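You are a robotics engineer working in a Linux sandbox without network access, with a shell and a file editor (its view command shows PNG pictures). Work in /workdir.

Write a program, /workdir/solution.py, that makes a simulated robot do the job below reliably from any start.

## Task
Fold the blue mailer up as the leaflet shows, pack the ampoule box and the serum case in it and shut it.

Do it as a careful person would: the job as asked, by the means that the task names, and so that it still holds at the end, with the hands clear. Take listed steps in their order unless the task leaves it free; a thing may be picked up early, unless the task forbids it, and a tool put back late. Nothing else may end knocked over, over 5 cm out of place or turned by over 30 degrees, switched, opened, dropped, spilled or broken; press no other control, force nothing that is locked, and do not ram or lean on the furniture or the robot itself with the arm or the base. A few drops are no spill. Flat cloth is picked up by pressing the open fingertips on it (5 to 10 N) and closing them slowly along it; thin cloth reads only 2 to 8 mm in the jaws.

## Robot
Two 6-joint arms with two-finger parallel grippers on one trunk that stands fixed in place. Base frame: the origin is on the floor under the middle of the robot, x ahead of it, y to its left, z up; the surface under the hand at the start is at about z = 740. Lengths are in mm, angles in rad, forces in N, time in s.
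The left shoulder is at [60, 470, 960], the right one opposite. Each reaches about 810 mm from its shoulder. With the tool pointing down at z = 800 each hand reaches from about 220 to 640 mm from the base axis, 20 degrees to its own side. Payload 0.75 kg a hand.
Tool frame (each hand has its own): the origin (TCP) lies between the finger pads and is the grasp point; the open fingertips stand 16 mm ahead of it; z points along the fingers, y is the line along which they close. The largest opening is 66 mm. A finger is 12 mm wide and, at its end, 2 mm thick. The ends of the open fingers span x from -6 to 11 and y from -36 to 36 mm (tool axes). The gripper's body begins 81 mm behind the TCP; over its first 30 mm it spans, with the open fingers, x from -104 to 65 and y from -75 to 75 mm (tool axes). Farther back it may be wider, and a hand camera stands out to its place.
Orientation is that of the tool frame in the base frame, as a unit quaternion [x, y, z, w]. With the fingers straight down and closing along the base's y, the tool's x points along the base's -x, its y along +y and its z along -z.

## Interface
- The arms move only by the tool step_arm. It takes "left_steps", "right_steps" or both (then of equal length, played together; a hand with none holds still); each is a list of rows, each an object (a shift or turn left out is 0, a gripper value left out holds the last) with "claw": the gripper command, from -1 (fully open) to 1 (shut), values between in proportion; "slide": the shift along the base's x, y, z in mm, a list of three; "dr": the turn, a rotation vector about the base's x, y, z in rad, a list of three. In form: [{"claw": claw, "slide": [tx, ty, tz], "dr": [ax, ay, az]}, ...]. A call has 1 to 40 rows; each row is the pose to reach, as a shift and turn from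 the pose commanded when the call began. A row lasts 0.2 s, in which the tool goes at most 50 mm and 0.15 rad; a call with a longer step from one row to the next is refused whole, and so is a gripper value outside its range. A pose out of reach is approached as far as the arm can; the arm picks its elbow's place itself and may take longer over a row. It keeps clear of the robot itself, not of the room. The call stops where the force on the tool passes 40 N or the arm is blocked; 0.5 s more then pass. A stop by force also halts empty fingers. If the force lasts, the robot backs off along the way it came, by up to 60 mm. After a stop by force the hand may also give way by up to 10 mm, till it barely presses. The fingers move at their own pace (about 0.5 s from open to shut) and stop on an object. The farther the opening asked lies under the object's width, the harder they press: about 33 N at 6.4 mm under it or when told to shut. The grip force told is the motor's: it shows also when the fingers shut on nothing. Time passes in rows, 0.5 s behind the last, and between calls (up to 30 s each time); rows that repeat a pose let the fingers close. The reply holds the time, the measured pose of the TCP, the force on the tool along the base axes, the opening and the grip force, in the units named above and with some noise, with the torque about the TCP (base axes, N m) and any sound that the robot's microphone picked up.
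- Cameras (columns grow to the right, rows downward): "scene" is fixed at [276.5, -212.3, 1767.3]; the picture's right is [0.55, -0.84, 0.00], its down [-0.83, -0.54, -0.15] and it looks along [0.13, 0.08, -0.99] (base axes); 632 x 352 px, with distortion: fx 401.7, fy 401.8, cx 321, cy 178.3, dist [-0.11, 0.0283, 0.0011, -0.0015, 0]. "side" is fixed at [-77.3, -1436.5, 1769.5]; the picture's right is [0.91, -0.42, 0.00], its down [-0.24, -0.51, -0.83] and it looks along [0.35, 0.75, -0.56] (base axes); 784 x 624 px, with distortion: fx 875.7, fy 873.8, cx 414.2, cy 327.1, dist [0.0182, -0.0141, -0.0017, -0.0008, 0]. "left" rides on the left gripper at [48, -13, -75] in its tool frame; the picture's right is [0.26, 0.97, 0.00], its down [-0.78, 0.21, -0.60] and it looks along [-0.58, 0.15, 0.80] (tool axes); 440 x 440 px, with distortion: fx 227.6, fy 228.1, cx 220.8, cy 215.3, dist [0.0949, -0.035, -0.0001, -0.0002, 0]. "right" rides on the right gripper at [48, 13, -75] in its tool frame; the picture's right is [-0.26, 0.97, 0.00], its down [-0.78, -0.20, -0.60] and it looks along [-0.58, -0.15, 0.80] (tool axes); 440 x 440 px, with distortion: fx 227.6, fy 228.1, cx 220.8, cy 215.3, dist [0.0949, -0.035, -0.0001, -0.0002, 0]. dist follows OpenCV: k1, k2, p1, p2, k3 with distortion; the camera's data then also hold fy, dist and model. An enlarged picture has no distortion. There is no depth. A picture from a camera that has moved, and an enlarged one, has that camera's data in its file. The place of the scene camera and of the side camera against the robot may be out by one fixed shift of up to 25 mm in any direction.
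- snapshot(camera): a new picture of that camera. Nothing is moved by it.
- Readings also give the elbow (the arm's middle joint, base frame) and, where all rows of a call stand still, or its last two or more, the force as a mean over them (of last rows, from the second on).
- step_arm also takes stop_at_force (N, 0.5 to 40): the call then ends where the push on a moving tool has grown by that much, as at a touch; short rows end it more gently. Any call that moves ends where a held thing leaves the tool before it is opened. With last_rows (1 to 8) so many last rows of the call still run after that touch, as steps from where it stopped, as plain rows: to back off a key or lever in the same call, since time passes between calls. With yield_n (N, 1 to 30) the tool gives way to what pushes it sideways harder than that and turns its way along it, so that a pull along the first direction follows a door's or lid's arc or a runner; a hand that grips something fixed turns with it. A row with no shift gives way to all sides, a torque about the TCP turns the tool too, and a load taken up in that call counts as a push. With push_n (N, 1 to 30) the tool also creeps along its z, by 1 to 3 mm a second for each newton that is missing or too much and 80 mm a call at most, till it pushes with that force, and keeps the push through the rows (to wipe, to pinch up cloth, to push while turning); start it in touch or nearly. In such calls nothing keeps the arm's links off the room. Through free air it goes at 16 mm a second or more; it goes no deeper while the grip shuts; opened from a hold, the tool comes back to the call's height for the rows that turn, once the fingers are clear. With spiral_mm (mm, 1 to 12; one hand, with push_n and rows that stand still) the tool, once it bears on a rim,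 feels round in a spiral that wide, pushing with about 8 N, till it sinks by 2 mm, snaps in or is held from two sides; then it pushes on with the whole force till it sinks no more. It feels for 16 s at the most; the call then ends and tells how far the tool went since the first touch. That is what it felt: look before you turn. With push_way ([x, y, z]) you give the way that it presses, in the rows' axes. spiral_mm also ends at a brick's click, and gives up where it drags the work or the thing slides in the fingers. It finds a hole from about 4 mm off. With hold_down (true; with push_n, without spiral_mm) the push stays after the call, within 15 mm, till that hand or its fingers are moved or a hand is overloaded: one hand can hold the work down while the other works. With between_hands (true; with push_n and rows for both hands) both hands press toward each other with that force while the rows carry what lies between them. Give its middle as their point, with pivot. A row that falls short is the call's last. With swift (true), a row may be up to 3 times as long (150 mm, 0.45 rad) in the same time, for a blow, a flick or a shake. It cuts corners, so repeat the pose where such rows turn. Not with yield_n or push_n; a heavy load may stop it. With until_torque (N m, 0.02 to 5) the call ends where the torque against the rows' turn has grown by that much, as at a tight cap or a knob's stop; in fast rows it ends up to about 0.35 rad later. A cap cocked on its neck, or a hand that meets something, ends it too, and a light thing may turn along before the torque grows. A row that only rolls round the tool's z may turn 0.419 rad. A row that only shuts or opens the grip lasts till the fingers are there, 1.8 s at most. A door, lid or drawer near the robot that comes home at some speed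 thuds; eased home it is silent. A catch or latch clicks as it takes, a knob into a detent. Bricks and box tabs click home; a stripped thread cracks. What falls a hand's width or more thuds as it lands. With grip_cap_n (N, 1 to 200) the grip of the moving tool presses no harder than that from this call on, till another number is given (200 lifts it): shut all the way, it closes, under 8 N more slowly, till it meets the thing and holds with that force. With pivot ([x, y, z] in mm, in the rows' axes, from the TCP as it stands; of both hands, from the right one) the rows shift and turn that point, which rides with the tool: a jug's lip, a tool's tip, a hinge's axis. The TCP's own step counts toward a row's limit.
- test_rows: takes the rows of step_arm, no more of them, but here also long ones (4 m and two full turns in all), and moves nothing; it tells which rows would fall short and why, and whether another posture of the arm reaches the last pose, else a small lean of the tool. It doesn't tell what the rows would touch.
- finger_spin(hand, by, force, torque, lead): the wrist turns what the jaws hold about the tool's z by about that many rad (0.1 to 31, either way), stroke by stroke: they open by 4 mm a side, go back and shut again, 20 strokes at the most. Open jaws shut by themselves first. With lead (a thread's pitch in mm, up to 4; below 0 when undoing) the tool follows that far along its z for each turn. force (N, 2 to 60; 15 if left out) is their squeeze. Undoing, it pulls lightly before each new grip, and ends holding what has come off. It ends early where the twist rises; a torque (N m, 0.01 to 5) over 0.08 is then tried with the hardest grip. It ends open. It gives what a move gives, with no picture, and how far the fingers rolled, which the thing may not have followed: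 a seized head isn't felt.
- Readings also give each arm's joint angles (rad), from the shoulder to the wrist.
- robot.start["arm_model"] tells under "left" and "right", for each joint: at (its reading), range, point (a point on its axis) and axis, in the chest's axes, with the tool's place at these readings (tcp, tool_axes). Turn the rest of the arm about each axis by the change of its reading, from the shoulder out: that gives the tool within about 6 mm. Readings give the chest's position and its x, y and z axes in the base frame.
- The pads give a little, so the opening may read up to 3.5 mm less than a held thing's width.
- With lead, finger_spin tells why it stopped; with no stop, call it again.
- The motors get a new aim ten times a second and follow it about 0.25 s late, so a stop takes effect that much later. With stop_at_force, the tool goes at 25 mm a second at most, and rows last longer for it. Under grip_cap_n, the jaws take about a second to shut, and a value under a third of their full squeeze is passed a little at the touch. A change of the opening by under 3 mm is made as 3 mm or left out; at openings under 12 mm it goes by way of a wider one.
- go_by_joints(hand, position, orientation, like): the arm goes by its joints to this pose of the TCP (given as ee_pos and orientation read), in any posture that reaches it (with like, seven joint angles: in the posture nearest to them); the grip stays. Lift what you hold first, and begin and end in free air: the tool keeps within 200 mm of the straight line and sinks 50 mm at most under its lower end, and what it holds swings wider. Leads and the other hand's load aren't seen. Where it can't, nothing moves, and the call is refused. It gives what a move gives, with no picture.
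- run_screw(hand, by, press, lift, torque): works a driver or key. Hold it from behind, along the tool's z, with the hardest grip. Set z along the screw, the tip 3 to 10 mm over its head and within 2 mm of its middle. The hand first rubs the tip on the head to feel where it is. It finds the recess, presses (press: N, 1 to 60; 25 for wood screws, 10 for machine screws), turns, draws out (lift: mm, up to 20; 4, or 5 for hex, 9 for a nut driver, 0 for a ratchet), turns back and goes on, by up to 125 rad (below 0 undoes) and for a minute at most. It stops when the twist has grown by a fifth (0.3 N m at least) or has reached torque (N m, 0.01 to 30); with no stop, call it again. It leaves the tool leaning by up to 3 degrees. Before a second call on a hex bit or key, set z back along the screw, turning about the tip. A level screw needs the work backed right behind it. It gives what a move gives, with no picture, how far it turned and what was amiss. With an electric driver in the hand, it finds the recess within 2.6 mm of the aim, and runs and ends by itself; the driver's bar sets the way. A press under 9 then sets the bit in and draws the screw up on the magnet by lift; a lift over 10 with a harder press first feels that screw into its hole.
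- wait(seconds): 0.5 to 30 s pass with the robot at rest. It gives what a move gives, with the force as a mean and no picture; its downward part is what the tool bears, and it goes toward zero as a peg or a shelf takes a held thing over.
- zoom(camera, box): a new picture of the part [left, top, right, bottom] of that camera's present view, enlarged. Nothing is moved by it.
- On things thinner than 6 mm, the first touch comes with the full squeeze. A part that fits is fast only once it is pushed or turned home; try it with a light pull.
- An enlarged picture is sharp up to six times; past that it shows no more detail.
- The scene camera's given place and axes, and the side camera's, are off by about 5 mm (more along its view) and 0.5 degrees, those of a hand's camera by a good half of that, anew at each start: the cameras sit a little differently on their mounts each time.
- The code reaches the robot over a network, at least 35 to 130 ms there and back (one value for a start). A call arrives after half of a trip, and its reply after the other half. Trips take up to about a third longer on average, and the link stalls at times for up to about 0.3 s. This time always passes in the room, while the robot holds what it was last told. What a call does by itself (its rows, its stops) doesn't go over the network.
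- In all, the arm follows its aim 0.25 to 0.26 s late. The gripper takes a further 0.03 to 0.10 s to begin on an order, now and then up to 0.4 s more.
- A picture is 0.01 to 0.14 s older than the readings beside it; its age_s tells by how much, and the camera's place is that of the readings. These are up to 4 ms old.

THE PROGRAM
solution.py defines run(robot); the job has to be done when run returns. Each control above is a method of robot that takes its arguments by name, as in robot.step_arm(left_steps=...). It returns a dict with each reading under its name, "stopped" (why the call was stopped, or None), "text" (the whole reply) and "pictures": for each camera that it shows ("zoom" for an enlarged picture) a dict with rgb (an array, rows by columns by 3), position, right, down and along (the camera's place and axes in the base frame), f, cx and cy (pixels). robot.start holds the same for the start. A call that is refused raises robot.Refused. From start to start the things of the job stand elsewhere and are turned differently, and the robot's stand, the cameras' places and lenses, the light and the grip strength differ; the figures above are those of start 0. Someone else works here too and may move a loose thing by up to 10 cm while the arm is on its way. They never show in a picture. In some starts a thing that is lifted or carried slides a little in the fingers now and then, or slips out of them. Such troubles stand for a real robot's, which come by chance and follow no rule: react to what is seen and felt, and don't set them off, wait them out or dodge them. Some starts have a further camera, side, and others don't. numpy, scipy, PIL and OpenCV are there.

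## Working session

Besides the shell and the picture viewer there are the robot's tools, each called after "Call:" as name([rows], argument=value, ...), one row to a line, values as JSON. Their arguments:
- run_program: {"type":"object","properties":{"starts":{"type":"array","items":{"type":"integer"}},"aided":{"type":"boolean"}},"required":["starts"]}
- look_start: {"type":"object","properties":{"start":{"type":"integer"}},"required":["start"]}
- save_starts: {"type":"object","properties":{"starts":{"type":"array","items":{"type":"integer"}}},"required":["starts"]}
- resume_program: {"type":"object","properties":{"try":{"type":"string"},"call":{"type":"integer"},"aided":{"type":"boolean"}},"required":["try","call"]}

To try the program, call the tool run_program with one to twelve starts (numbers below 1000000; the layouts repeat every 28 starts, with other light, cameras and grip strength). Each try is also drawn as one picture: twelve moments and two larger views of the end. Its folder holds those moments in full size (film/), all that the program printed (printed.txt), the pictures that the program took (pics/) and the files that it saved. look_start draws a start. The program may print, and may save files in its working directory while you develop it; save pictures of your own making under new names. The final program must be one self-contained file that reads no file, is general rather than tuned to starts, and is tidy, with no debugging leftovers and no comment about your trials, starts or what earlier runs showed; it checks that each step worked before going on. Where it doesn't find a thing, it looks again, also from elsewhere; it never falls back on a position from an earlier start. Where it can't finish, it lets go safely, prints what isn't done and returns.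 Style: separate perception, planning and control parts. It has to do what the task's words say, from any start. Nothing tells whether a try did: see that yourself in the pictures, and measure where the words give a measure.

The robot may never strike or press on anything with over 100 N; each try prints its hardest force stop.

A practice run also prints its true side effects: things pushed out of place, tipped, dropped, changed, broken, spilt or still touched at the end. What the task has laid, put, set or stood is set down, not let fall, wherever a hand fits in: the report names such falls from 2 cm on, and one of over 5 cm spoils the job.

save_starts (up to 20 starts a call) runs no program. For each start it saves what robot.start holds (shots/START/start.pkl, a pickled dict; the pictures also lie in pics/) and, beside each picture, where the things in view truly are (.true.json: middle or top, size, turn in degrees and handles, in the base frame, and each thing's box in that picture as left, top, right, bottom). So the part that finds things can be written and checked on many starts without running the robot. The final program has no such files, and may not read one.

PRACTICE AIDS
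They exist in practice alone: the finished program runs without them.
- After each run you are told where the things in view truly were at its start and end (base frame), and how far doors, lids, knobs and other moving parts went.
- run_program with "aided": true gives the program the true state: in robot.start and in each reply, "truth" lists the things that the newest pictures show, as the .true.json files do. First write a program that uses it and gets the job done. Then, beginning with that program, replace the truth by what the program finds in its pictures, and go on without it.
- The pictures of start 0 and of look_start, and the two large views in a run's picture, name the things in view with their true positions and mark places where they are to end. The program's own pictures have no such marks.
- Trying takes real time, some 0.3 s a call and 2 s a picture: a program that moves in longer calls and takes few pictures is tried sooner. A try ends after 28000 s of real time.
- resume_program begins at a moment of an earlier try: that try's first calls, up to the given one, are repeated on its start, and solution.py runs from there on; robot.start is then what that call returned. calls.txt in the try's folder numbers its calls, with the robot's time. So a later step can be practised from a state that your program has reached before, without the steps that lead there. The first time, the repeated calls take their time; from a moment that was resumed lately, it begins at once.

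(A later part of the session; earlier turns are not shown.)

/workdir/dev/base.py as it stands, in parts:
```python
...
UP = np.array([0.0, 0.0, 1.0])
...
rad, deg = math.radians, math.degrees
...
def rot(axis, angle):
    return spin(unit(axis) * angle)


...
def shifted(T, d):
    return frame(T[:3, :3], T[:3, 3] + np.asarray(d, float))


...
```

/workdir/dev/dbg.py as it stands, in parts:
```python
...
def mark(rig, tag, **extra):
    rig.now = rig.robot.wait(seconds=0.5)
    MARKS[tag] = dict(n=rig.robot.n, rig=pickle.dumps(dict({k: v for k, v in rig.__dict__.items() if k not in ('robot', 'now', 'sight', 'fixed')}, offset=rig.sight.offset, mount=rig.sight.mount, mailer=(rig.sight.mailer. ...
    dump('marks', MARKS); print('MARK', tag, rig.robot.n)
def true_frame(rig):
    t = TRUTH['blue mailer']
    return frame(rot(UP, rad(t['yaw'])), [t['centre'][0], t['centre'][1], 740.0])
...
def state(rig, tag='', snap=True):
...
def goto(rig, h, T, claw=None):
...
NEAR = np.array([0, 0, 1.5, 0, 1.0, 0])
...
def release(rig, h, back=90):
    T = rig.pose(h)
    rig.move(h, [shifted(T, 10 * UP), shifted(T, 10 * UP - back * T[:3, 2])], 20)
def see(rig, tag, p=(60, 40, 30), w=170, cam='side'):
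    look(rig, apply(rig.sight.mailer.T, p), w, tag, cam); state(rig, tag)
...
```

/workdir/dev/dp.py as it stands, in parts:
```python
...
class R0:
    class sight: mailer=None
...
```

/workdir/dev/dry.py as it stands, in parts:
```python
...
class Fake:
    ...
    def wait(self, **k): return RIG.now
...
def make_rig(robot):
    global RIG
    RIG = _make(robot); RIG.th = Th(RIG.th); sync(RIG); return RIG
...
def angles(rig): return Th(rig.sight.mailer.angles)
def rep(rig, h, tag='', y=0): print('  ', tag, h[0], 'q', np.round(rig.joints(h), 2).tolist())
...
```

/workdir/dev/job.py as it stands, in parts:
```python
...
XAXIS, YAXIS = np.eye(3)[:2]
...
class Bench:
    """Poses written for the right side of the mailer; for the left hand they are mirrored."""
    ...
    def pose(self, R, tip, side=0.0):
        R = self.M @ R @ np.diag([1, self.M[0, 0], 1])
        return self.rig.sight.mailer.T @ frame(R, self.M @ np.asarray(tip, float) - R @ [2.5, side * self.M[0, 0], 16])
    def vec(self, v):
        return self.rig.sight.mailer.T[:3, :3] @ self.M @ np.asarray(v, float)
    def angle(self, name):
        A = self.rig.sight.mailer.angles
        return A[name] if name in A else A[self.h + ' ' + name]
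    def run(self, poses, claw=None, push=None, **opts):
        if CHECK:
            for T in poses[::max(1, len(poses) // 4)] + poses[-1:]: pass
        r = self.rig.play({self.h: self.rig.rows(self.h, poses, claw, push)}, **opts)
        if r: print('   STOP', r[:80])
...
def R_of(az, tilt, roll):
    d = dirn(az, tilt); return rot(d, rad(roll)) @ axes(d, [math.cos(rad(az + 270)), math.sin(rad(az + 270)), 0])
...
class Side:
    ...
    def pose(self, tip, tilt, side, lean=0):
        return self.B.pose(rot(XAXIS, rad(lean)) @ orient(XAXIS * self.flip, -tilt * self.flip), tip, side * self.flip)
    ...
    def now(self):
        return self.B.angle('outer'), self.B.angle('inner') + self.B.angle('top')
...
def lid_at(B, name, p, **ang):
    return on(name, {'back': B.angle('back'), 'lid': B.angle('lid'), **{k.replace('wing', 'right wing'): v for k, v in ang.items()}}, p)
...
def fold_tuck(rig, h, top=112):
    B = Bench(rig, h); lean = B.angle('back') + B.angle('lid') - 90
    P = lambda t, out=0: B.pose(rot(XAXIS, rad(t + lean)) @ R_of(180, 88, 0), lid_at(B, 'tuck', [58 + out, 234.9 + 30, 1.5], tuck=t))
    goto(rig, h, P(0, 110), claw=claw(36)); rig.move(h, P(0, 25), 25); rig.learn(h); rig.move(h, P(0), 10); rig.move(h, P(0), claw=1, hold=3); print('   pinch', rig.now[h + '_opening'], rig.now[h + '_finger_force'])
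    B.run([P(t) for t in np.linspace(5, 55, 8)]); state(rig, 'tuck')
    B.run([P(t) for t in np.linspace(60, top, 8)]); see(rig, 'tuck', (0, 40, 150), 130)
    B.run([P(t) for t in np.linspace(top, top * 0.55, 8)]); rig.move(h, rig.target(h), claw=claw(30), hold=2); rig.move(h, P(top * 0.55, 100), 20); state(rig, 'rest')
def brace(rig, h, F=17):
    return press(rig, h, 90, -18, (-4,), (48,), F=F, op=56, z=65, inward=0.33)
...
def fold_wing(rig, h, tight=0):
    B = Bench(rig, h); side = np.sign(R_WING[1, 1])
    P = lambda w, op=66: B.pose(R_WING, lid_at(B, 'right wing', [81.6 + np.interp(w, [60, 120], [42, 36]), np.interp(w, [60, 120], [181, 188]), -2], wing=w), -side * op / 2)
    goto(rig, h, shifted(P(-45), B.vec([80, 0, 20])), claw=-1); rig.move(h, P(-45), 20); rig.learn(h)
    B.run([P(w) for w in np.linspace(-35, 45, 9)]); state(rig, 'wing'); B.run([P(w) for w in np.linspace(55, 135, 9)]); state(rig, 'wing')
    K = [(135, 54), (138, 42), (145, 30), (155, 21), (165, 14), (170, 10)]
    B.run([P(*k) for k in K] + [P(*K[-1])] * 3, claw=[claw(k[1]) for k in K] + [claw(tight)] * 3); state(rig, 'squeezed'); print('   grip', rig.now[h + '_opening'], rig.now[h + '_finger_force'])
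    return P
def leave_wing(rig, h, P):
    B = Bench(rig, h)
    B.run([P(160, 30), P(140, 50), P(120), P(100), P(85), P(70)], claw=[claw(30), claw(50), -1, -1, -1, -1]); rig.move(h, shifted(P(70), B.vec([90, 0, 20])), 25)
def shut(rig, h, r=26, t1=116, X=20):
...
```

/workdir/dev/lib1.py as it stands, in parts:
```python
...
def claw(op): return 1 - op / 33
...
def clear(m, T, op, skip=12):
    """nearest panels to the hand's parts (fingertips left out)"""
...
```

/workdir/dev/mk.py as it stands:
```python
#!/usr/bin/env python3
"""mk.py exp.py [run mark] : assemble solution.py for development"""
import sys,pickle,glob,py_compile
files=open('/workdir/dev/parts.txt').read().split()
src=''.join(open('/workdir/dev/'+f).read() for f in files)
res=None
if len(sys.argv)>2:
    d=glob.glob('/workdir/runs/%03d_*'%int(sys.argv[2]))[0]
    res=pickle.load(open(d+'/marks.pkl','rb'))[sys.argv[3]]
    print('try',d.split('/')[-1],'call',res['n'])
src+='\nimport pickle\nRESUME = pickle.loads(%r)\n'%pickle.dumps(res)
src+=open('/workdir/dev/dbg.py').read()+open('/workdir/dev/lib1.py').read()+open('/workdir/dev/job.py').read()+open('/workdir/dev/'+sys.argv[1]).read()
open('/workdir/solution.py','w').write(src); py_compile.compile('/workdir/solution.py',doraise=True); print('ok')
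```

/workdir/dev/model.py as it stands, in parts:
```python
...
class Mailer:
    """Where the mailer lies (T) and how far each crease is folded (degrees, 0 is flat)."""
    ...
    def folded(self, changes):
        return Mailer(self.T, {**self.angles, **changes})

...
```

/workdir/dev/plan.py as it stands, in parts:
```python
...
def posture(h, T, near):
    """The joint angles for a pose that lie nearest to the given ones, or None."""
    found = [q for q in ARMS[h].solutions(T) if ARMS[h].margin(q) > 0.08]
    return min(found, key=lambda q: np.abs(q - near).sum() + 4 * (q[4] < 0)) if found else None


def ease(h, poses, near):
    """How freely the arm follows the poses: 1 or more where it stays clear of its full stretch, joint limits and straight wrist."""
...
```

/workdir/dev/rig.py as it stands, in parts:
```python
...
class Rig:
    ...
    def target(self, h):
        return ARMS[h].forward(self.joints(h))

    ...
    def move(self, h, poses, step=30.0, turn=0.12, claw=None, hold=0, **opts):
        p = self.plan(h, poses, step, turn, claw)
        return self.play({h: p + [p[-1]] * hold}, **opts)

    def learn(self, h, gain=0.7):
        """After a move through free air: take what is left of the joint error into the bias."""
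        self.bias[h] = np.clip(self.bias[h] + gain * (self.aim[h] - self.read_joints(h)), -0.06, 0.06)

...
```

View /workdir/tmp/a.png

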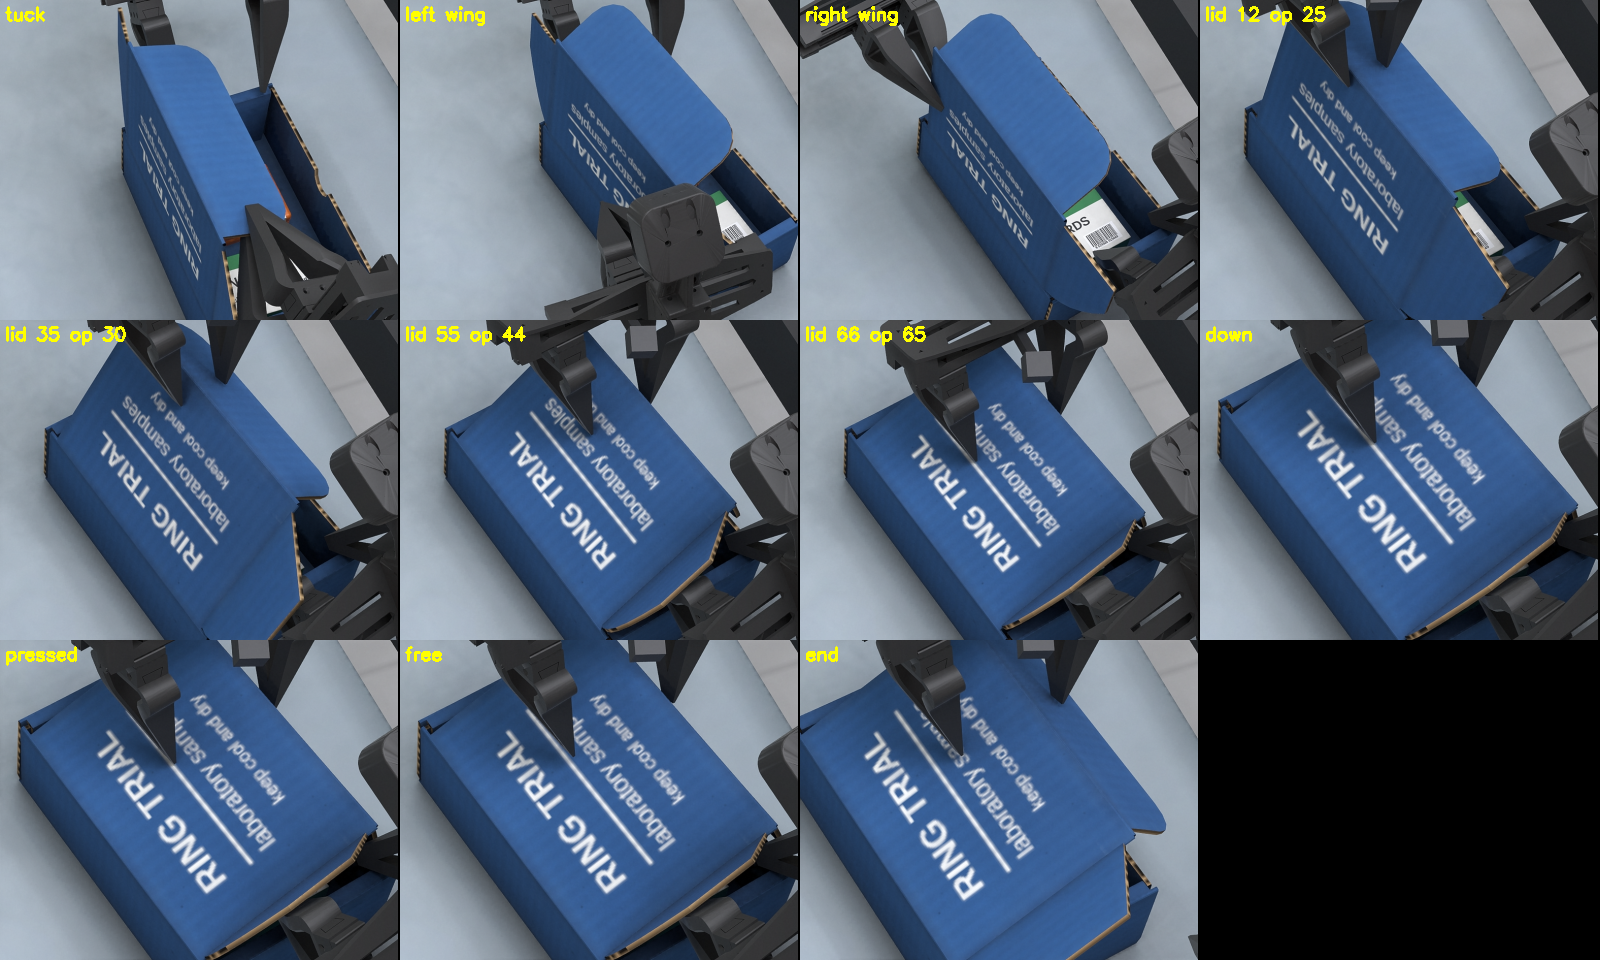

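```bash
cd /workdir/dev
cat lib1.py dbg.py; cat rig.py
```

```text
class Crease:
    """Geometry of a fold in the mailer's frame."""
    def __init__(self, rig, hinge, out, flip=1):
        self.rig, self.hinge, self.out, self.flip = rig, np.array(hinge, float), np.array(out, float), flip
        self.MR = rig.sight.mailer.T[:3, :3]
    def radial(self, a):
        return self.out * math.cos(rad(a)) + UP * math.sin(rad(a))
    def at(self, a, r, n=0):
        return self.hinge + self.radial(a) * r + self.radial(a - 90) * n
    def pose(self, tip, tilt, op=66):
        d = -self.out * math.sin(rad(tilt)) - UP * math.cos(rad(tilt))
        return tool(self.rig, tip, d, -self.out * self.flip, -op / 2 * self.flip)
def claw(op): return 1 - op / 33
def lift(rig, h, c, r, top=30, tilt=5, F=7, grip=0, come=True, away=True):
    P = lambda a, r, dz=0: c.pose(c.at(a, r) + UP * dz, tilt)
    if come:
        goto(rig, h, P(0, r + 15, 80), claw=-1)
    rig.move(h, P(0, r + 6, 10), 15); rig.learn(h)
    rig.play({h: rig.rows(h, [P(0, r + 3, 4), P(0, r + 2, 0), P(0, r + 2, -1.5), P(0, r + 2, -1.5)], push=np.outer([0, 0, .5, 1], -UP * 4))}); rep(rig, h, 'down', -33 * c.flip)
    a0 = deg(grip / r); r0 = r * math.cos(rad(a0))
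    rig.play({h: rig.rows(h, [P(0, r0 + 1, -1.5), P(0, r0, -1.5), P(0, r0, -1.5), P(0, r0, -1.5)], push=np.outer([0.3, 0.7, 1, 1], -c.MR @ c.out * F) - np.outer([.7, .4, .3, .2], UP * 4))}); rep(rig, h, 'in', -33 * c.flip)
    A = np.arange(a0, top + 1, 4)
    rig.play({h: rig.rows(h, [P(a, r, -grip) for a in A], push=[-c.MR @ c.radial(min(a, 20)) * F * np.interp(a, [35, 60], [1, 0.1]) for a in A])}); rep(rig, h, 'up', -33 * c.flip)
    state(rig, 'lifted')
    if away:
        rig.move(h, P(top, r + 20), 8); state(rig, 'rest')
def tipshot(rig, h, side, tag, w=40):
    c = rig.view(h).cam
    p = c.project(apply(rig.read_pose(h), [2.5, side * rig.now[h + '_opening'] / 2, 16]))[0]
    z = rig.robot.zoom(camera=h, box=[int(p[0] - w * 1.25), int(p[1] - w), int(p[0] + w * 1.25), int(p[1] + w)])
    film(z['pictures']['zoom']['rgb'], tag)
def pin(rig, h, X, Y, az, tilt, F=16, op=66):
    R = axes(dirn(az, tilt), [math.cos(rad(az + 90)), math.sin(rad(az + 90)), 0])
    T = rig.sight.mailer.T @ frame(R, np.array([X, Y, 3.5]) - R @ [8, 0, 16])
    goto(rig, h, shifted(T, -T[:3, 2] * 40 + UP * 110), claw=claw(op))
    rig.move(h, shifted(T, 12 * UP), 20); rig.learn(h)
    rig.play({h: rig.rows(h, [shifted(T, 6 * UP), T, T, T, T], push=np.outer([0, 0, 0.3, 0.7, 1], -UP * F))}); rep(rig, h, 'pin')
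    return T
def caplift(rig, h, c, r, cap=6, top=28, grip=0, come=True, tilt=5, shots=False):
    P = lambda a, r, dz=0: c.pose(c.at(a, r) + UP * dz, tilt)
    def tell(tag):
        rep(rig, h, tag, -c.flip * rig.now[h + '_opening'] / 2); print('    grip', rig.now[h + '_finger_force']); state(rig)
        if shots: tipshot(rig, h, -c.flip, tag)
    if come: goto(rig, h, P(0, r + 15, 80), claw=-1)
    rig.move(h, P(0, r + 6, 10), 15, claw=-1, hold=2); rig.learn(h)
    rig.play({h: rig.rows(h, [P(0, r + 4, 4), P(0, r + 4, 0), P(0, r + 4, -1.5), P(0, r + 4, -1.5)])}); rep(rig, h, 'down', -33 * c.flip)
    rig.play({h: rig.rows(h, [P(0, r + 4, -1.5)] * 3, claw=1)}, grip_cap_n=cap); tell('cap')
    a0 = deg(grip / r)
    for A in (np.arange(a0 + 2, a0 + 9, 2), np.arange(a0 + 10, top + 1, 3)):
        rig.play({h: rig.rows(h, [P(a, r + 4, -grip) for a in A])}); tell('%d' % A[-1])
    return P
def chain(c, a1, b, rho, n=1.5):
    return c.at(a1, 61.2) + c.radial(a1 + b / 2) * 6.7 + c.radial(a1 + b) * rho + c.radial(a1 + b - 90) * n
def dense(keys, n=3):
    keys = np.array(keys, float); t = np.arange((len(keys) - 1) * n + 1) / n
    return np.column_stack([np.interp(t, np.arange(len(keys)), k) for k in keys.T])
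def clear(m, T, op, skip=12):
    """nearest panels to the hand's parts (fingertips left out)"""
    fin = FINGER[FINGER[:, 2] < 16 - skip] + [0, op / 2, 0]
    out = []
    for part, P in (('+', fin), ('-', fin * [1, -1, 1]), ('body', BODY)):
        W = apply(T, P)
        d = {short(n): PANELS[n].distance(apply(inv(F), W)).min() for n, F in m.frames().items()}; d['table'] = W[:, 2].min() - 740
        out += ['%s:%s %.0f' % (part, k, v) for k, v in d.items() if v < (12 if part == 'body' else 5)]
    return ' '.join(out)
def orient(close, tilt, lean=0):
    """closing (+y) direction horizontal 'close'; fingers tilted towards +y by tilt, and towards tool +x by lean"""
    return axes(-UP, close) @ rot([1, 0, 0], -rad(tilt)) @ rot([0, 1, 0], rad(lean))
def put(rig, R, tip, side):
    return rig.sight.mailer.T @ frame(R, np.asarray(tip, float) - R @ [2.5, side, 16])
def on(name, angles, p):
    return apply(Mailer(np.eye(4)).folded(angles).frames()[name], p)
def pin_auto(rig, h, X, Y, azs, F=15, op=66, tilts=(5, 12, 20, 28, 36, 44), D=None):
    def T(az, tilt):
        R = axes(dirn(az, tilt), [math.cos(rad(az + 90)), math.sin(rad(az + 90)), 0])
        return rig.sight.mailer.T @ frame(R, np.array([X, Y, 3.5]) - R @ [8, 0, 16])
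    az, tilt = max(((a, t) for t in tilts for a in azs), key=lambda k: min(1, ease(h, [T(*k)] + ([] if D is None else [D @ T(*k)]), NEAR)))
    print('   pin az', az, 'tilt', tilt)
    return pin(rig, h, X, Y, az, tilt, F, op)
def edge_lift(rig, h, E, n, r, top=35, flip=1, come=True, name=None, lean=0):
    """E: edge point (table level), n: outward, r: distance from the hinge"""
    MR = rig.sight.mailer.T[:3, :3]; n = unit(n); E = np.array(E, float)
    R = orient(n * flip, -9 * flip, lean)
    P = lambda a, out, dz=0: put(rig, R, E + n * ((r + out) * math.cos(rad(a)) - r) + UP * (1.5 + dz + (r + out) * math.sin(rad(a))), 33 * flip)
    if come: goto(rig, h, P(0, 15, 80), claw=-1)
    for k in range(4):
        for cap, A in ((4, [2, 4]), (5, np.arange(3, top + 1, 4))):
            rig.move(h, P(0, 6, 10), 15, claw=-1, hold=2); rig.learn(h)
            rig.play({h: rig.rows(h, [P(0, 4, 4), P(0, 4, 0), P(0, 4, -1.5), P(0, 4, -1.5)], push=np.outer([0, 0, .5, 1], -UP * 2))})
            rig.play({h: rig.rows(h, [P(0, 3, -1.5)] * 5, claw=claw(44), push=-MR @ n * 1.5 - UP * 3)}, grip_cap_n=cap); o0 = rig.now[h + '_opening']
            rig.play({h: rig.rows(h, [P(a, 2) for a in A], push=-MR @ n * 2.5)}); o1 = rig.now[h + '_opening']; state(rig, 'lift op %.1f -> %.1f' % (o0, o1))
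            rig.move(h, P(A[-1], 10), 3, claw=-1, hold=2); state(rig, '   rest'); print('      ', rig.th.get(name))
        if rig.th[name] > 4: break
    rig.move(h, P(A[-1], 15, 30), grip_cap_n=200)
def lid_point(a, p, wing=0, lid=9):
    k = min(1, a / 12)
    return on('right wing', {'back': a, 'lid': lid * k, 'right wing': wing + 6 * k}, p)

def slerp(keys, a):
    """keys: [(a, R)]"""
    for (a0, R0), (a1, R1) in zip(keys, keys[1:]):
        if a <= a1 or a1 == keys[-1][0]:
            return blend(frame(R0), frame(R1), (a - a0) / (a1 - a0))[:3, :3]
R_W0 = axes(dirn(180, 55), [1, 0, 0]); R_W90 = axes(dirn(180, 45), [0, 1, 0])
WKEYS = [(0, R_W0), (15, rot([1, 0, 0], rad(15)) @ R_W0), (80, R_W90), (140, rot([1, 0, 0], rad(-5)) @ R_W90)]
def wingpose(rig, a):
    return put(rig, slerp(WKEYS, a), on('lid', {'back': a, 'lid': min(8, a)}, [100, 192, -1]) + UP * max(0, 3.5 - a), 33)
def drag(rig, h, T, x, y, F=15):
    M0 = rig.sight.mailer.T; d = np.array([x, y, 740]) - M0[:3, 3]
    rig.play({h: rig.rows(h, line(T, shifted(T, d), 10), push=-UP * F + unit(d) * F * 0.45)})
    rig.play({h: rig.rows(h, [shifted(T, d)] * 2, push=-UP * F)})
    rig.sight.mailer = Mailer(shifted(M0, d), rig.sight.mailer.angles)
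def angles(rig):
    return {n.replace(' wall top', ' top').replace(' wall', '').replace('lid wing', 'wing').replace(' flap', ''): a for n, a in rig.th.items()}

import pickle, base64, sys, traceback
np.set_printoptions(precision=1, suppress=True, linewidth=200)
TRUTH = {}
FILM = []
CALLS = []
MARKS = {}
class Spy:
    def __init__(self, robot):
        self._r = robot; self.start = robot.start; self.Refused = robot.Refused
        self.n = RESUME['n'] if RESUME else 0
    def __getattr__(self, name):
        def call(**k):
            self.n += 1
            r = getattr(self._r, name)(**k)
            for t in r.get('truth', []): TRUTH[t['name'].replace('blue mailer ', '')] = t
            if r.get('stopped'): print('   STOPPED call', self.n, r['stopped'][:250], r['left_wrist_force'], r['right_wrist_force'])
            if 'sound' in r.get('text', '').lower() or 'click' in r.get('text', '').lower(): print('   SOUND call', self.n, extra(r)[:200])
            return r
        return call
def make_rig(robot):
    rig = Rig(robot)
    rig.fixed = {k: Camera(robot.start['pictures'][k] if k in robot.start['pictures'] else robot.snapshot(camera=k)['pictures'][k]) for k in ('scene', 'side')}
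    for t in robot.start.get('truth', []): TRUTH[t['name'].replace('blue mailer ', '')] = t
    if RESUME:
        d = pickle.loads(RESUME['rig']); rig.sight.offset, rig.sight.mount = d.pop('offset'), d.pop('mount'); rig.sight.mailer = Mailer(*d.pop('mailer'))
        rig.__dict__.update(d)
    return rig
def mark(rig, tag, **extra):
    rig.now = rig.robot.wait(seconds=0.5)
    MARKS[tag] = dict(n=rig.robot.n, rig=pickle.dumps(dict({k: v for k, v in rig.__dict__.items() if k not in ('robot', 'now', 'sight', 'fixed')}, offset=rig.sight.offset, mount=rig.sight.mount, mailer=(rig.sight.mailer.T, rig.sight.mailer.angles))), extra=extra)
    dump('marks', MARKS); print('MARK', tag, rig.robot.n)
def true_frame(rig):
    t = TRUTH['blue mailer']
    return frame(rot(UP, rad(t['yaw'])), [t['centre'][0], t['centre'][1], 740.0])
def short(n):
    return ''.join(w[0] for w in n.split()).upper()
def state(rig, tag='', snap=True):
    th = {}
    for cam in (('scene', 'side', 'right', 'left') if snap else ()):
        th.update({t['name'].replace('blue mailer ', ''): t for t in rig.robot.snapshot(camera=cam).get('truth', [])})
    if not snap: th = {t['name'].replace('blue mailer ', ''): t for t in rig.now.get('truth', [])}
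    s = ' '.join('%s=%d' % (short(n), round(t['now'])) for n, t in sorted(th.items()) if 'now' in t and abs(t['now']) >= 1)
    m = th.get('blue mailer')
    rig.th = {**getattr(rig, 'th', {}), **{n: t['now'] for n, t in th.items() if 'now' in t}}
    print('[%s] t=%.0f' % (tag, rig.now['time']), (m['centre'], m['yaw'], m['tilt']) if m else '', s)
def arm(rig, h, tag=''):
    T = rig.pose(h)
    print('  %s %s p' % (tag, h), T[:3, 3], 'err', T[:3, 3] - rig.target(h)[:3, 3], 'rot', np.degrees(rotvec(T[:3, :3] @ rig.target(h)[:3, :3].T)), 'F', rig.force(h), 'op', rig.now[h + '_opening'], rig.now['stopped'] or '', extra(rig.now))
def extra(r):
    keep = [l for l in r['text'].split('\n') if not any(l.startswith(k) for k in ('time', 'left_', 'right_', 'chest', 'left joints', 'right joints'))]
    return ' | '.join(keep)
def dump(name, obj):
    pickle.dump(obj, open(name + '.pkl', 'wb'))
def camdict(c):
    return dict(rgb=c.rgb, T=c.T, K=c.K, dist=c.dist)
def run(robot):
    f = open('log.txt', 'w'); old = sys.stdout; sys.stdout = f
    try:
        main(Spy(robot))
    except Exception:
        traceback.print_exc(file=f); print('EXC', traceback.format_exc()[-300:], file=old)
    finally:
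        sys.stdout = old; f.close()
def at_tip(tip, R, opening=0.0, finger=0):
    return frame(R, np.asarray(tip, float) - R @ [2.5, finger * (opening / 2 + 1), 16])
def tip_of(T, opening=0.0, finger=0):
    return apply(T, [2.5, finger * (opening / 2 + 1), 16])
def lean(d, a):
    return -UP * math.cos(rad(a)) + unit(d) * math.sin(rad(a))
def film(rgb, tag):
    im = cv2.resize(np.ascontiguousarray(rgb[:, :, ::-1]), (int(320 * rgb.shape[1] / rgb.shape[0]), 320), interpolation=cv2.INTER_AREA)
    x = max(0, (im.shape[1] - 400) // 2); im = np.ascontiguousarray(im[:, x:x + 400]); im = np.pad(im, ((0, 0), (0, 400 - im.shape[1]), (0, 0)))
    cv2.putText(im, tag, (5, 20), 0, 0.6, (0, 255, 255), 2); FILM.append(im)
    ims = FILM + [0 * im] * (-len(FILM) % 4)
    cv2.imwrite('sheet.png', np.vstack([np.hstack(ims[i:i + 4]) for i in range(0, len(ims), 4)]))
def look(rig, p, w=200, tag='', cam='side'):
    if cam in HANDS:
        z = rig.view(cam).cam
    else:
        c = rig.fixed[cam]
        z = rig.zoom(cam, [p + c.T[:3, 0] * w * a * 0.8 * c.rgb.shape[1] / c.rgb.shape[0] + c.T[:3, 1] * w * b * 0.8 for a in (-1, 1) for b in (-1, 1)])
    film(z.rgb, tag)
    return z

def rep(rig, h, tag='', y=0):
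    M = rig.sight.mailer.T
    print(' ', tag, h[0], 'tip', apply(inv(M) @ rig.pose(h), [2.5, y, 16]), 'aim', apply(inv(M) @ rig.target(h), [2.5, y, 16]), 'F', M[:3,:3].T @ rig.force(h), 'q %.2f %.2f %.2f' % tuple(rig.joints(h)[3:]), 'op', rig.now[h + '_opening'], rig.now['stopped'] or '', extra(rig.now))
def setup(rig):
    S = rig.sight
    state(rig); S.mailer = Mailer(true_frame(rig))
    park = {h: posture(h, frame(DOWN_R, [330, SIDE[h] * 430, 1020]), np.array([0, 0, 1.5, 0, 1.3, 0])) for h in HANDS}
    for h in HANDS: rig.jump(h, park[h])
    views = [rig.view('scene', apply(S.mailer.T, [[x, y, 0] for x in (-240, 240) for y in (-130, 300)]))]
    E = []
    for h in HANDS:
        for q in survey_postures(h, S.mailer, park[h]):
            rig.play({h: rig.joint_rows(h, joint_line(rig.joints(h), q))}); E.append((rig.read_joints(h) - rig.aim[h]) * 1000); rig.learn(h, 0.3)
            views.append(rig.view(h))
        rig.play({h: rig.joint_rows(h, joint_line(rig.joints(h), park[h]))})
    print('joint err', np.mean(E, 0), np.std(E, 0))
    c = S.calibrate(views, [36, 28, 20, 14, 10, 6, 4, 3, 3])
    print((c[:, 1] / c[:, 0]).min(), S.mailer.T[:2, 3], {h: S.offset[h] * 1000 for h in HANDS}, {n: v[:3] for n, v in S.mount.items()})
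def tool(rig, tip, d, y, side=0):
    R = axes(d, y)
    return rig.sight.mailer.T @ frame(R, np.asarray(tip, float) - R @ [2.5, side, 16])
def dirn(az, tilt):
    """fingers pointing to azimuth az (mailer frame), tilted from straight down"""
    return np.array([math.cos(rad(az)) * math.sin(rad(tilt)), math.sin(rad(az)) * math.sin(rad(tilt)), -math.cos(rad(tilt))])
def goto(rig, h, T, claw=None):
    q = posture(h, T, rig.joints(h) * [1, 1, 1, 0.5, 1, 0.5])
    if q is None: raise Unreachable(h)
    A = rig.target(h)
    for up in (0, 40, 80, 120):
        a, b = posture(h, shifted(A, UP * up), rig.joints(h)), posture(h, shifted(T, UP * up), q)
        if a is None or b is None: break
        path = np.vstack([joint_line(rig.joints(h), a), joint_line(a, b), joint_line(b, q)])
        low = [apply(ARMS[h].forward(p), hull(66))[:, 2].min() for p in path]
        if min(low) > min(low[0], low[-1], 820) - 3: break
    rig.play({h: rig.joint_rows(h, path, claw)}); rig.learn(h, 0.5)
NEAR = np.array([0, 0, 1.5, 0, 1.0, 0])
def hold(rig, h, X, Y, az=None, tilts=(5, 12, 20, 28, 36), F=14, roll=0, also=()):
    az = (30 if h == 'left' else 150) if az is None else az
    C = [tool(rig, [X, Y, 3 + 6 * math.sin(rad(t))], dirn(az, t), rot(dirn(az, t), rad(roll)) @ [math.cos(rad(az + 90)), math.sin(rad(az + 90)), 0]) for t in tilts]
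    T = max(C, key=lambda T: min(1, ease(h, [T] + [D @ T for D in also], NEAR)))
    goto(rig, h, shifted(T, -T[:3, 2] * 90), claw=1)
    rig.move(h, shifted(T, 12 * UP), 20); rig.learn(h)
    rig.play({h: rig.rows(h, [shifted(T, 6 * UP), T, T, T, T], push=np.outer([0, 0, 0.3, 0.7, 1], -UP * F))}); rep(rig, h, 'hold')
    return T
def release(rig, h, back=90):
    T = rig.pose(h)
    rig.move(h, [shifted(T, 10 * UP), shifted(T, 10 * UP - back * T[:3, 2])], 20)
def see(rig, tag, p=(60, 40, 30), w=170, cam='side'):
    look(rig, apply(rig.sight.mailer.T, p), w, tag, cam); state(rig, tag)
def around(m):
    F = m.frames(); P = np.vstack([apply(F[n], np.column_stack([p.rings[0], np.zeros(len(p.rings[0]))])) for n, p in PANELS.items()])
    return np.vstack([P + d for d in ([20, 20, 0], [-20, -20, 0], [20, -20, 0], [-20, 20, 0])])
def track(rig, slack=5, loose={}, cams=('scene',), truth=True):
    S = rig.sight
    m = S.mailer.folded({n.replace(' wall top', ' top').replace(' wall', '').replace('lid wing', 'wing').replace(' flap', ''): a for n, a in rig.th.items()}) if truth else S.mailer
    views = [rig.view(c, around(m) if c == 'scene' else None) for c in cams]
    S.mailer, sd, cnt = S.refine(views, m, slack, loose, [20, 12, 6, 4, 3] if slack > 4 else [8, 4, 3])
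    print('   track', S.mailer.T[:2, 3], 'yaw %.1f' % deg(math.atan2(S.mailer.T[1, 0], S.mailer.T[0, 0])), sum(cnt.values()), {short(n): (round(S.mailer.angles[n]), round(sd[n], 1)) for n in loose})
def slide(rig, x, y, yaw=-90, X=135, F=12):
    M0 = rig.sight.mailer.T; M1 = frame(rot(UP, rad(yaw)), [x, y, 740]); T = {}
    for h in HANDS:
        T[h] = hold(rig, h, -SIDE[h] * X, -10, F=F, also=[M1 @ inv(M0)])
    path = line(M0, M1, 10, 0.05)
    rig.play({h: rig.rows(h, [M @ inv(M0) @ T[h] for M in path], push=-UP * F) for h in HANDS})
    rig.sight.mailer = Mailer(M1, rig.sight.mailer.angles)
    for h in HANDS: rep(rig, h, 'slid')
    for h in HANDS: release(rig, h)
def park(rig, h):
    goto(rig, h, frame(DOWN_R, [330, SIDE[h] * 380, 940]))


class Unreachable(Exception):
    pass


def line(A, B, step=30.0, turn=0.12):
    d, a = gap(A, B)
    n = max(1, math.ceil(d / step), math.ceil(a / turn))
    return [blend(A, B, (i + 1) / n) for i in range(n)]


def polyline(A, poses, step=30.0, turn=0.12):
    out = []
    for B in poses:
        out += line(A, B, step, turn)
        A = B
    return out


class Rig:
    """Both arms, moved in true coordinates.  aim: joint readings wanted; cmd: pose commanded, which leads the aim by sag and friction."""
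    FRICTION = np.array([2.5, 18.0, 9.0, 4.0, 4.0, 4.0]) / 1000
    STIFFNESS = np.array([130.0, 250.0, 300.0, 50.0, 80.0, 10.0])
    SAG = np.array([0.0, -22.0, -3.0, 0.0, 0.0, 0.0]) / 1000

    def __init__(self, robot):
        self.robot = robot
        self.now = robot.start
        self.sight = Sight()
        self.cmd = {h: self.read_pose(h) for h in HANDS}
        self.aim = {h: self.read_joints(h) for h in HANDS}
        self.bias = {h: self.SAG.copy() for h in HANDS}
        self.way = {h: np.zeros(6) for h in HANDS}
        self.grey = {}

    def read_pose(self, h):
        return frame(Rot.from_quat(self.now[h + '_orientation']).as_matrix(), self.now[h + '_ee_pos'])

    def read_joints(self, h):
        return np.delete(np.array(self.now[h + '_joint angles']), 2)

    def joints(self, h):
        return self.aim[h] + self.sight.offset[h]

    def pose(self, h):
        return ARMS[h].forward(self.read_joints(h) + self.sight.offset[h])

    def target(self, h):
        return ARMS[h].forward(self.joints(h))

    def force(self, h):
        return np.array(self.now.get(h + '_mean force', self.now[h + '_wrist_force']))

    def joint_rows(self, h, path, claw=None):
        """Rows (readings aimed at, friction state, pose to command, claw) that take the arm along a path of true joint angles."""
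        out, last, way = [], self.aim[h], self.way[h]
        for i, q in enumerate(path - self.sight.offset[h]):
            way = np.clip(way + (q - last) / 0.002, -1, 1)
            out.append((q, way, ARMS[h].forward(q + self.bias[h] + way * self.FRICTION), claw[i] if isinstance(claw, list) else claw))
            last = q
        return out

    def rows(self, h, poses, claw=None, push=None):
        """Rows along the poses; push is the force (one, or one for each pose) that the fingertips are to exert there."""
        path = ARMS[h].follow(self.joints(h), poses)
        if path is None or min(ARMS[h].margin(q) for q in path) < 0.01:
            raise Unreachable('%s hand' % h)
        if push is not None:
            path = path + [ARMS[h].torques(q, F) / self.STIFFNESS for q, F in zip(path, np.broadcast_to(push, (len(path), 3)))]
        return self.joint_rows(h, path, claw)

    def play(self, plans, **opts):
        n = max(len(p) for p in plans.values())
        plans = {h: p + [p[-1]] * (n - len(p)) for h, p in plans.items()}
        last, fine = dict(self.cmd), {h: [] for h in plans}
        for i in range(n):
            parts = max(len(line(last[h], p[i][2], 49.0, 0.148)) for h, p in plans.items())
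            for h, p in plans.items():
                fine[h] += [(p[i][0], p[i][1], blend(last[h], p[i][2], (k + 1) / parts), p[i][3]) for k in range(parts)]
                last[h] = p[i][2]
        for i in range(0, len(next(iter(fine.values()))), 40):
            args = {}
            for h, p in fine.items():
                args[h + '_steps'] = [dict(slide=(T[:3, 3] - self.cmd[h][:3, 3]).tolist(), dr=rotvec(T[:3, :3] @ self.cmd[h][:3, :3].T).tolist(), **({} if claw is None else {'claw': float(claw)})) for _, _, T, claw in p[i:i + 40]]
            self.now = self.robot.step_arm(**args, **opts)
            for h, p in fine.items():
                self.aim[h], self.way[h], self.cmd[h], _ = p[i:i + 40][-1]
            if self.now['stopped']:
                for h in fine:
                    self.aim[h], self.cmd[h] = self.read_joints(h), self.read_pose(h)
                return self.now['stopped']

    def plan(self, h, poses, step=30.0, turn=0.12, claw=None):
        return self.rows(h, polyline(self.target(h), poses if isinstance(poses, list) else [poses], step, turn), claw)

    def move(self, h, poses, step=30.0, turn=0.12, claw=None, hold=0, **opts):
        p = self.plan(h, poses, step, turn, claw)
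        return self.play({h: p + [p[-1]] * hold}, **opts)

    def learn(self, h, gain=0.7):
        """After a move through free air: take what is left of the joint error into the bias."""
        self.bias[h] = np.clip(self.bias[h] + gain * (self.aim[h] - self.read_joints(h)), -0.06, 0.06)

    def jump(self, h, q):
        """Goes by the joints to the true joint angles q."""
        q = q - self.sight.offset[h]
        T = ARMS[h].forward(q)
        self.now = self.robot.go_by_joints(hand=h, position=T[:3, 3].tolist(), orientation=Rot.from_matrix(T[:3, :3]).as_quat().tolist(),
                                           like=np.insert(q, 2, 0.0).tolist())
        self.cmd[h], self.aim[h] = T, self.read_joints(h)

    def view(self, name, around=None):
        """A new picture; for the scene camera, enlarged around the given points."""
        if around is None:
            cam = Camera(self.robot.snapshot(camera=name)['pictures'][name])
        else:
            cam = self.zoom(name, around)
        if name not in self.grey:
            self.grey[name] = table_colour(cam)
        return View(name, cam, self.grey[name], self.read_joints(name) if name in HANDS else None)

    def zoom(self, name, pts):
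        cam = self.fixed[name]
        px = cam.project(pts)
        H, W = cam.rgb.shape[:2]
        lo, hi = px.min(0), px.max(0)
        box = [int(max(0, lo[0])), int(max(0, lo[1])), int(min(W, hi[0] + 1)), int(min(H, hi[1] + 1))]
        return Camera(self.robot.zoom(camera=name, box=box)['pictures']['zoom'])
```

```bash
cd /workdir/dev; cat >> job.py <<'E'
def twist_wing(rig, h, top=108, tilt=12):
    B = Bench(rig, h); lean = B.angle('back') + B.angle('lid') - 90
    P = lambda w, up=0: B.pose(rot(XAXIS, rad(lean)) @ rot(UP, -rad(w)) @ R_of(180, tilt, 0), lid_at(B, 'right wing', [81.6 + 40, 201 + up, 1.5], wing=w))
    w0 = B.angle('wing')
    if 'Fake' in globals():
        for w in range(0, top + 1, 18): print('     ', w, clear(rig.sight.mailer.folded({h + ' wing': w}), P(w), 3), '%.1f' % ease(h, [P(w)], NEAR), posture(h, P(w), NEAR))
        print('     ', clear(rig.sight.mailer.folded({h + ' wing': 60}), P(60), 20))
    goto(rig, h, shifted(P(w0, 35), B.vec([70, 0, 0])), claw=claw(36)); rig.move(h, P(w0, 35), 25); rig.learn(h); rig.move(h, P(w0), 10); rig.move(h, P(w0), claw=1, hold=3); print('   pinch', rig.now[h + '_opening'], rig.now[h + '_finger_force'])
    B.run([P(w) for w in np.linspace(w0 + 5, 55, 8)]); state(rig, 'twist')
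    B.run([P(w) for w in np.linspace(60, top, 8)]); see(rig, 'twist', (0, 40, 150), 130)
    B.run([P(w) for w in np.linspace(top, top * 0.55, 8)]); rig.move(h, rig.target(h), claw=claw(24), hold=2); rig.move(h, [P(top * 0.55, 30), shifted(P(top * 0.55, 30), B.vec([90, 0, 0]))], 20); state(rig, 'rest')
E
python3 - <<'E'
import re
s=open('job.py').read()
s=s.replace("""    goto(rig, h, shifted(P(-45), B.vec([80, 0, 20])), claw=-1); rig.move(h, P(-45), 20); rig.learn(h)
    B.run([P(w) for w in np.linspace(-35, 45, 9)]); state(rig, 'wing'); B.run([P(w) for w in np.linspace(55, 135, 9)]); state(rig, 'wing')""",
"""    w0 = B.angle('wing') - 50
    goto(rig, h, shifted(P(w0), B.vec([80, 0, 20])), claw=-1); rig.move(h, P(w0), 20); rig.learn(h)
    B.run([P(w) for w in np.linspace(w0 + 10, 75, 9)]); state(rig, 'wing'); B.run([P(w) for w in np.linspace(85, 135, 6)]); state(rig, 'wing')""")
open('job.py','w').write(s)
E
cat > e35.py <<'E'
def retrue(rig, **fake):
    if 'Fake' in globals(): rig.sight.mailer = rig.sight.mailer.folded({k.replace('_', ' '): v for k, v in fake.items()})
    else: state(rig); rig.sight.mailer = Mailer(true_frame(rig), {**rig.sight.mailer.angles, **angles(rig)})
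def main(robot):
    rig = make_rig(robot); retrue(rig)
    brace(rig, 'right'); retrue(rig); rep(rig, 'right')
    twist_wing(rig, 'left'); retrue(rig, left_wing=60); mark(rig, 'twisted')
    P = fold_wing(rig, 'left'); see(rig, 'left wing', (0, 40, 120), 150); leave_wing(rig, 'left', P); retrue(rig, left_wing=92)
    release(rig, 'right'); brace(rig, 'left'); retrue(rig); rep(rig, 'left')
    fold_tuck(rig, 'right'); retrue(rig, tuck=60)
    P = fold_wing(rig, 'right'); see(rig, 'right wing', (0, 40, 120), 150); leave_wing(rig, 'right', P); retrue(rig, right_wing=92); mark(rig, 'wings')
    shut(rig, 'right')
    rig.move('right', shifted(rig.target('right'), UP * 100)); release(rig, 'left'); see(rig, 'clear', (0, 0, 60), 110); rig.robot.wait(seconds=20); see(rig, 'end', (0, 0, 60), 110)
E
python3 mk.py e35.py 49 packed; python3 dry.py 2>&1 | grep -v ' q ' | awk '!s[$0]++'
```

```text
try 049_start1 call 621
ok
   press right 90 -18 az -4 tilt 48 body:RW 12
      0 +:LW 1 -:LW 1 3.0 [0.8 0.6 1.2 0.2 1.2 2.3]
      18 +:LW 1 -:LW 1 2.7 [0.8 0.6 1.3 0.1 1.1 2.6]
      36 +:LW 1 -:LW 1 -1.0 None
      54 +:LW 1 -:LW 1 1.5 [ 0.9  0.6  1.3 -0.1  1.1 -2.8]
      72 +:LW 1 -:LW 1 body:T 10 2.8 [ 1.   0.6  1.2 -0.1  1.1 -2.4]
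      90 +:LW 1 -:LW 1 body:T 9 3.1 [ 1.   0.7  1.1 -0.2  1.2 -2.1]
      108 +:LW 1 -:LW 1 body:T 7 1.9 [ 1.   0.8  0.9 -0.2  1.4 -1.8]
      
   pinch 0 0.2
Traceback (most recent call last):
  File "/workdir/dev/dry.py", line 42, in <module>
    main(Fake())
    ~~~~^^^^^^^^
  File "<string>", line 1171, in main
  File "<string>", line 1162, in twist_wing
  File "<string>", line 913, in run
  File "<string>", line 559, in rows
Unreachable: left hand
```

```bash
cd /workdir/dev; sed -i 's/def twist_wing(rig, h, top=108, tilt=12)/def twist_wing(rig, h, top=104, tilt=10)/; s/@ R_of(180, tilt, 0), lid_at(B, .right wing., \[81.6 + 40, 201/@ R_of(180, tilt, 180), lid_at(B, "right wing", [81.6 + 40, 203/' job.py; python3 mk.py e35.py 49 packed; python3 dry.py 2>&1 | grep -v ' q ' | awk '!s[$0]++'
```

```text
try 049_start1 call 621
ok
   press right 90 -18 az -4 tilt 48 body:RW 12
      0 +:LW 1 -:LW 1 3.1 [ 0.8  0.7  1.1  0.1  1.2 -0.8]
      18 +:LW 1 -:LW 1 2.9 [ 0.8  0.6  1.2  0.1  1.2 -0.5]
      36 +:LW 1 -:LW 1 2.8 [ 0.9  0.6  1.3  0.   1.1 -0.1]
      54 +:LW 1 -:LW 1 2.8 [ 0.9  0.6  1.2 -0.1  1.1  0.3]
      72 +:LW 1 -:LW 1 3.0 [ 0.9  0.6  1.2 -0.1  1.2  0.7]
      90 +:LW 1 -:LW 1 2.7 [ 1.   0.7  1.1 -0.2  1.3  1. ]
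      
   pinch 0 0.2
   grip 0.0 0.2
   press left 90 -18 az -4 tilt 48 
```

Call:
resume_program(try="049_start1", call=621, aided=true)

```text
start 1: the program ran to its end; ended at 929 s after 189 calls; force stops 0; side effects: none; picture: runs/053_start1/film.png
truly, at the start (base frame, mm): blue mailer middle [380.0, -159.0, 741.0], turned -94.0 degrees; ampoule box middle [359.0, 198.0, 749.0], turned 43.0 degrees; blue mailer inside top [384.0, -160.0, 743.0], turned -94.0 degrees; serum case middle [412.0, -496.0, 749.0], turned 93.0 degrees; blue mailer left inner wall middle [392.0, 31.0, 741.0], turned to 0.0 degrees (shut 90.0, open 0.0); blue mailer left wall top middle [390.0, -2.0, 741.0], turned to 0.0 degrees (shut 90.0, open 0.0); blue mailer left outer wall middle [388.0, -36.0, 741.0], turned to -0.0 degrees (shut 90.0, open 0.0); blue mailer left front ear middle [299.0, -38.0, 741.0], turned to -0.0 degrees (shut 90.0, open 0.0); blue mailer right inner wall middle [367.0, -350.0, 741.0], turned to 0.0 degrees (shut 90.0, open 0.0); blue mailer right wall top middle [369.0, -317.0, 741.0], turned to 0.0 degrees (shut 90.0, open 0.0); blue mailer left back ear middle [475.0, -49.0, 741.0], turned to 0.0 degrees (shut 90.0, open 0.0); blue mailer right outer wall middle [372.0, -283.0, 741.0], turned to -0.0 degrees (shut 90.0, open 0.0); blue mailer right back ear middle [460.0, -281.0, 741.0], turned to 0.0 degrees (shut 90.0, open 0.0); blue mailer right front ear middle [284.0, -269.0, 741.0], turned to -0.0 degrees (shut 90.0, open 0.0); blue mailer front wall middle [291.0, -154.0, 741.0], turned to 0.0 degrees (shut 90.0, open 0.0); blue mailer back wall middle [469.0, -165.0, 741.0], turned to -0.0 degrees (shut 90.0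, open 0.0)
truly, at the end (base frame, mm): blue mailer middle [372.0, -44.0, 742.0], turned -90.0 degrees; ampoule box middle [377.0, -7.0, 752.0], turned 178.0 degrees; serum case middle [376.0, -77.0, 752.0], turned -180.0 degrees; blue mailer tuck flap middle [339.0, -44.0, 893.0], turned to 62.0 degrees (shut 90.0, open 0.0); blue mailer left lid wing middle [379.0, 36.0, 838.0], turned to 95.1 degrees (shut 90.0, open 0.0); blue mailer lid middle [398.0, -44.0, 850.0], turned to 34.7 degrees (shut 90.0, open 0.0); blue mailer left wall top middle [372.0, 46.0, 802.0], turned to 95.0 degrees (shut 90.0, open 0.0); blue mailer right lid wing middle [380.0, -125.0, 838.0], turned to 93.9 degrees (shut 90.0, open 0.0); blue mailer left outer wall middle [372.0, 49.0, 772.0], turned to 89.6 degrees (shut 90.0, open 0.0); blue mailer left front ear middle [339.0, 46.0, 771.0], turned to 89.5 degrees (shut 90.0, open 0.0); blue mailer left inner wall middle [372.0, 42.0, 772.0], turned to 84.4 degrees (shut 90.0, open 0.0); blue mailer right wall top middle [373.0, -134.0, 803.0], turned to 88.0 degrees (shut 90.0, open 0.0); blue mailer front wall middle [313.0, -45.0, 772.0], turned to 89.6 degrees (shut 90.0, open 0.0); blue mailer right inner wall middle [373.0, -131.0, 773.0], turned to 91.4 degrees (shut 90.0, open 0.0); blue mailer right outer wall middle [373.0, -138.0, 772.0], turned to 89.5 degrees (shut 90.0, open 0.0); blue mailer right front ear middle [340.0, -134.0, 771.0], turned to 89.5 degrees (shut 90.0, open 0.0)
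truly, parts that move: blue mailer left inner wall turns from 90 (shut) to 0 (open) degrees: 0 at the start, 0 to 96.9 on the way, 84.4 at the end; blue mailer left wall top turns from 90 (shut) to 0 (open) degrees: 0 at the start, 0 to 95.3 on the way, 95 at the end; blue mailer left outer wall turns from 90 (shut) to 0 (open) degrees: -0 at the start, -0 to 90.4 on the way, 89.6 at the end; blue mailer left front ear turns from 90 (shut) to 0 (open) degrees: -0 at the start, -0 to 90 on the way, 89.5 at the end; blue mailer right inner wall turns from 90 (shut) to 0 (open) degrees: 0 at the start, 0 to 98.1 on the way, 91.4 at the end; blue mailer right wall top turns from 90 (shut) to 0 (open) degrees: 0 at the start, 0 to 89.5 on the way, 88 at the end; blue mailer left back ear turns from 90 (shut) to 0 (open) degrees: 0 at the start, 0 to 90 on the way, 89.5 at the end; blue mailer right outer wall turns from 90 (shut) to 0 (open) degrees: -0 at the start, -0 to 90.5 on the way, 89.5 at the end
```

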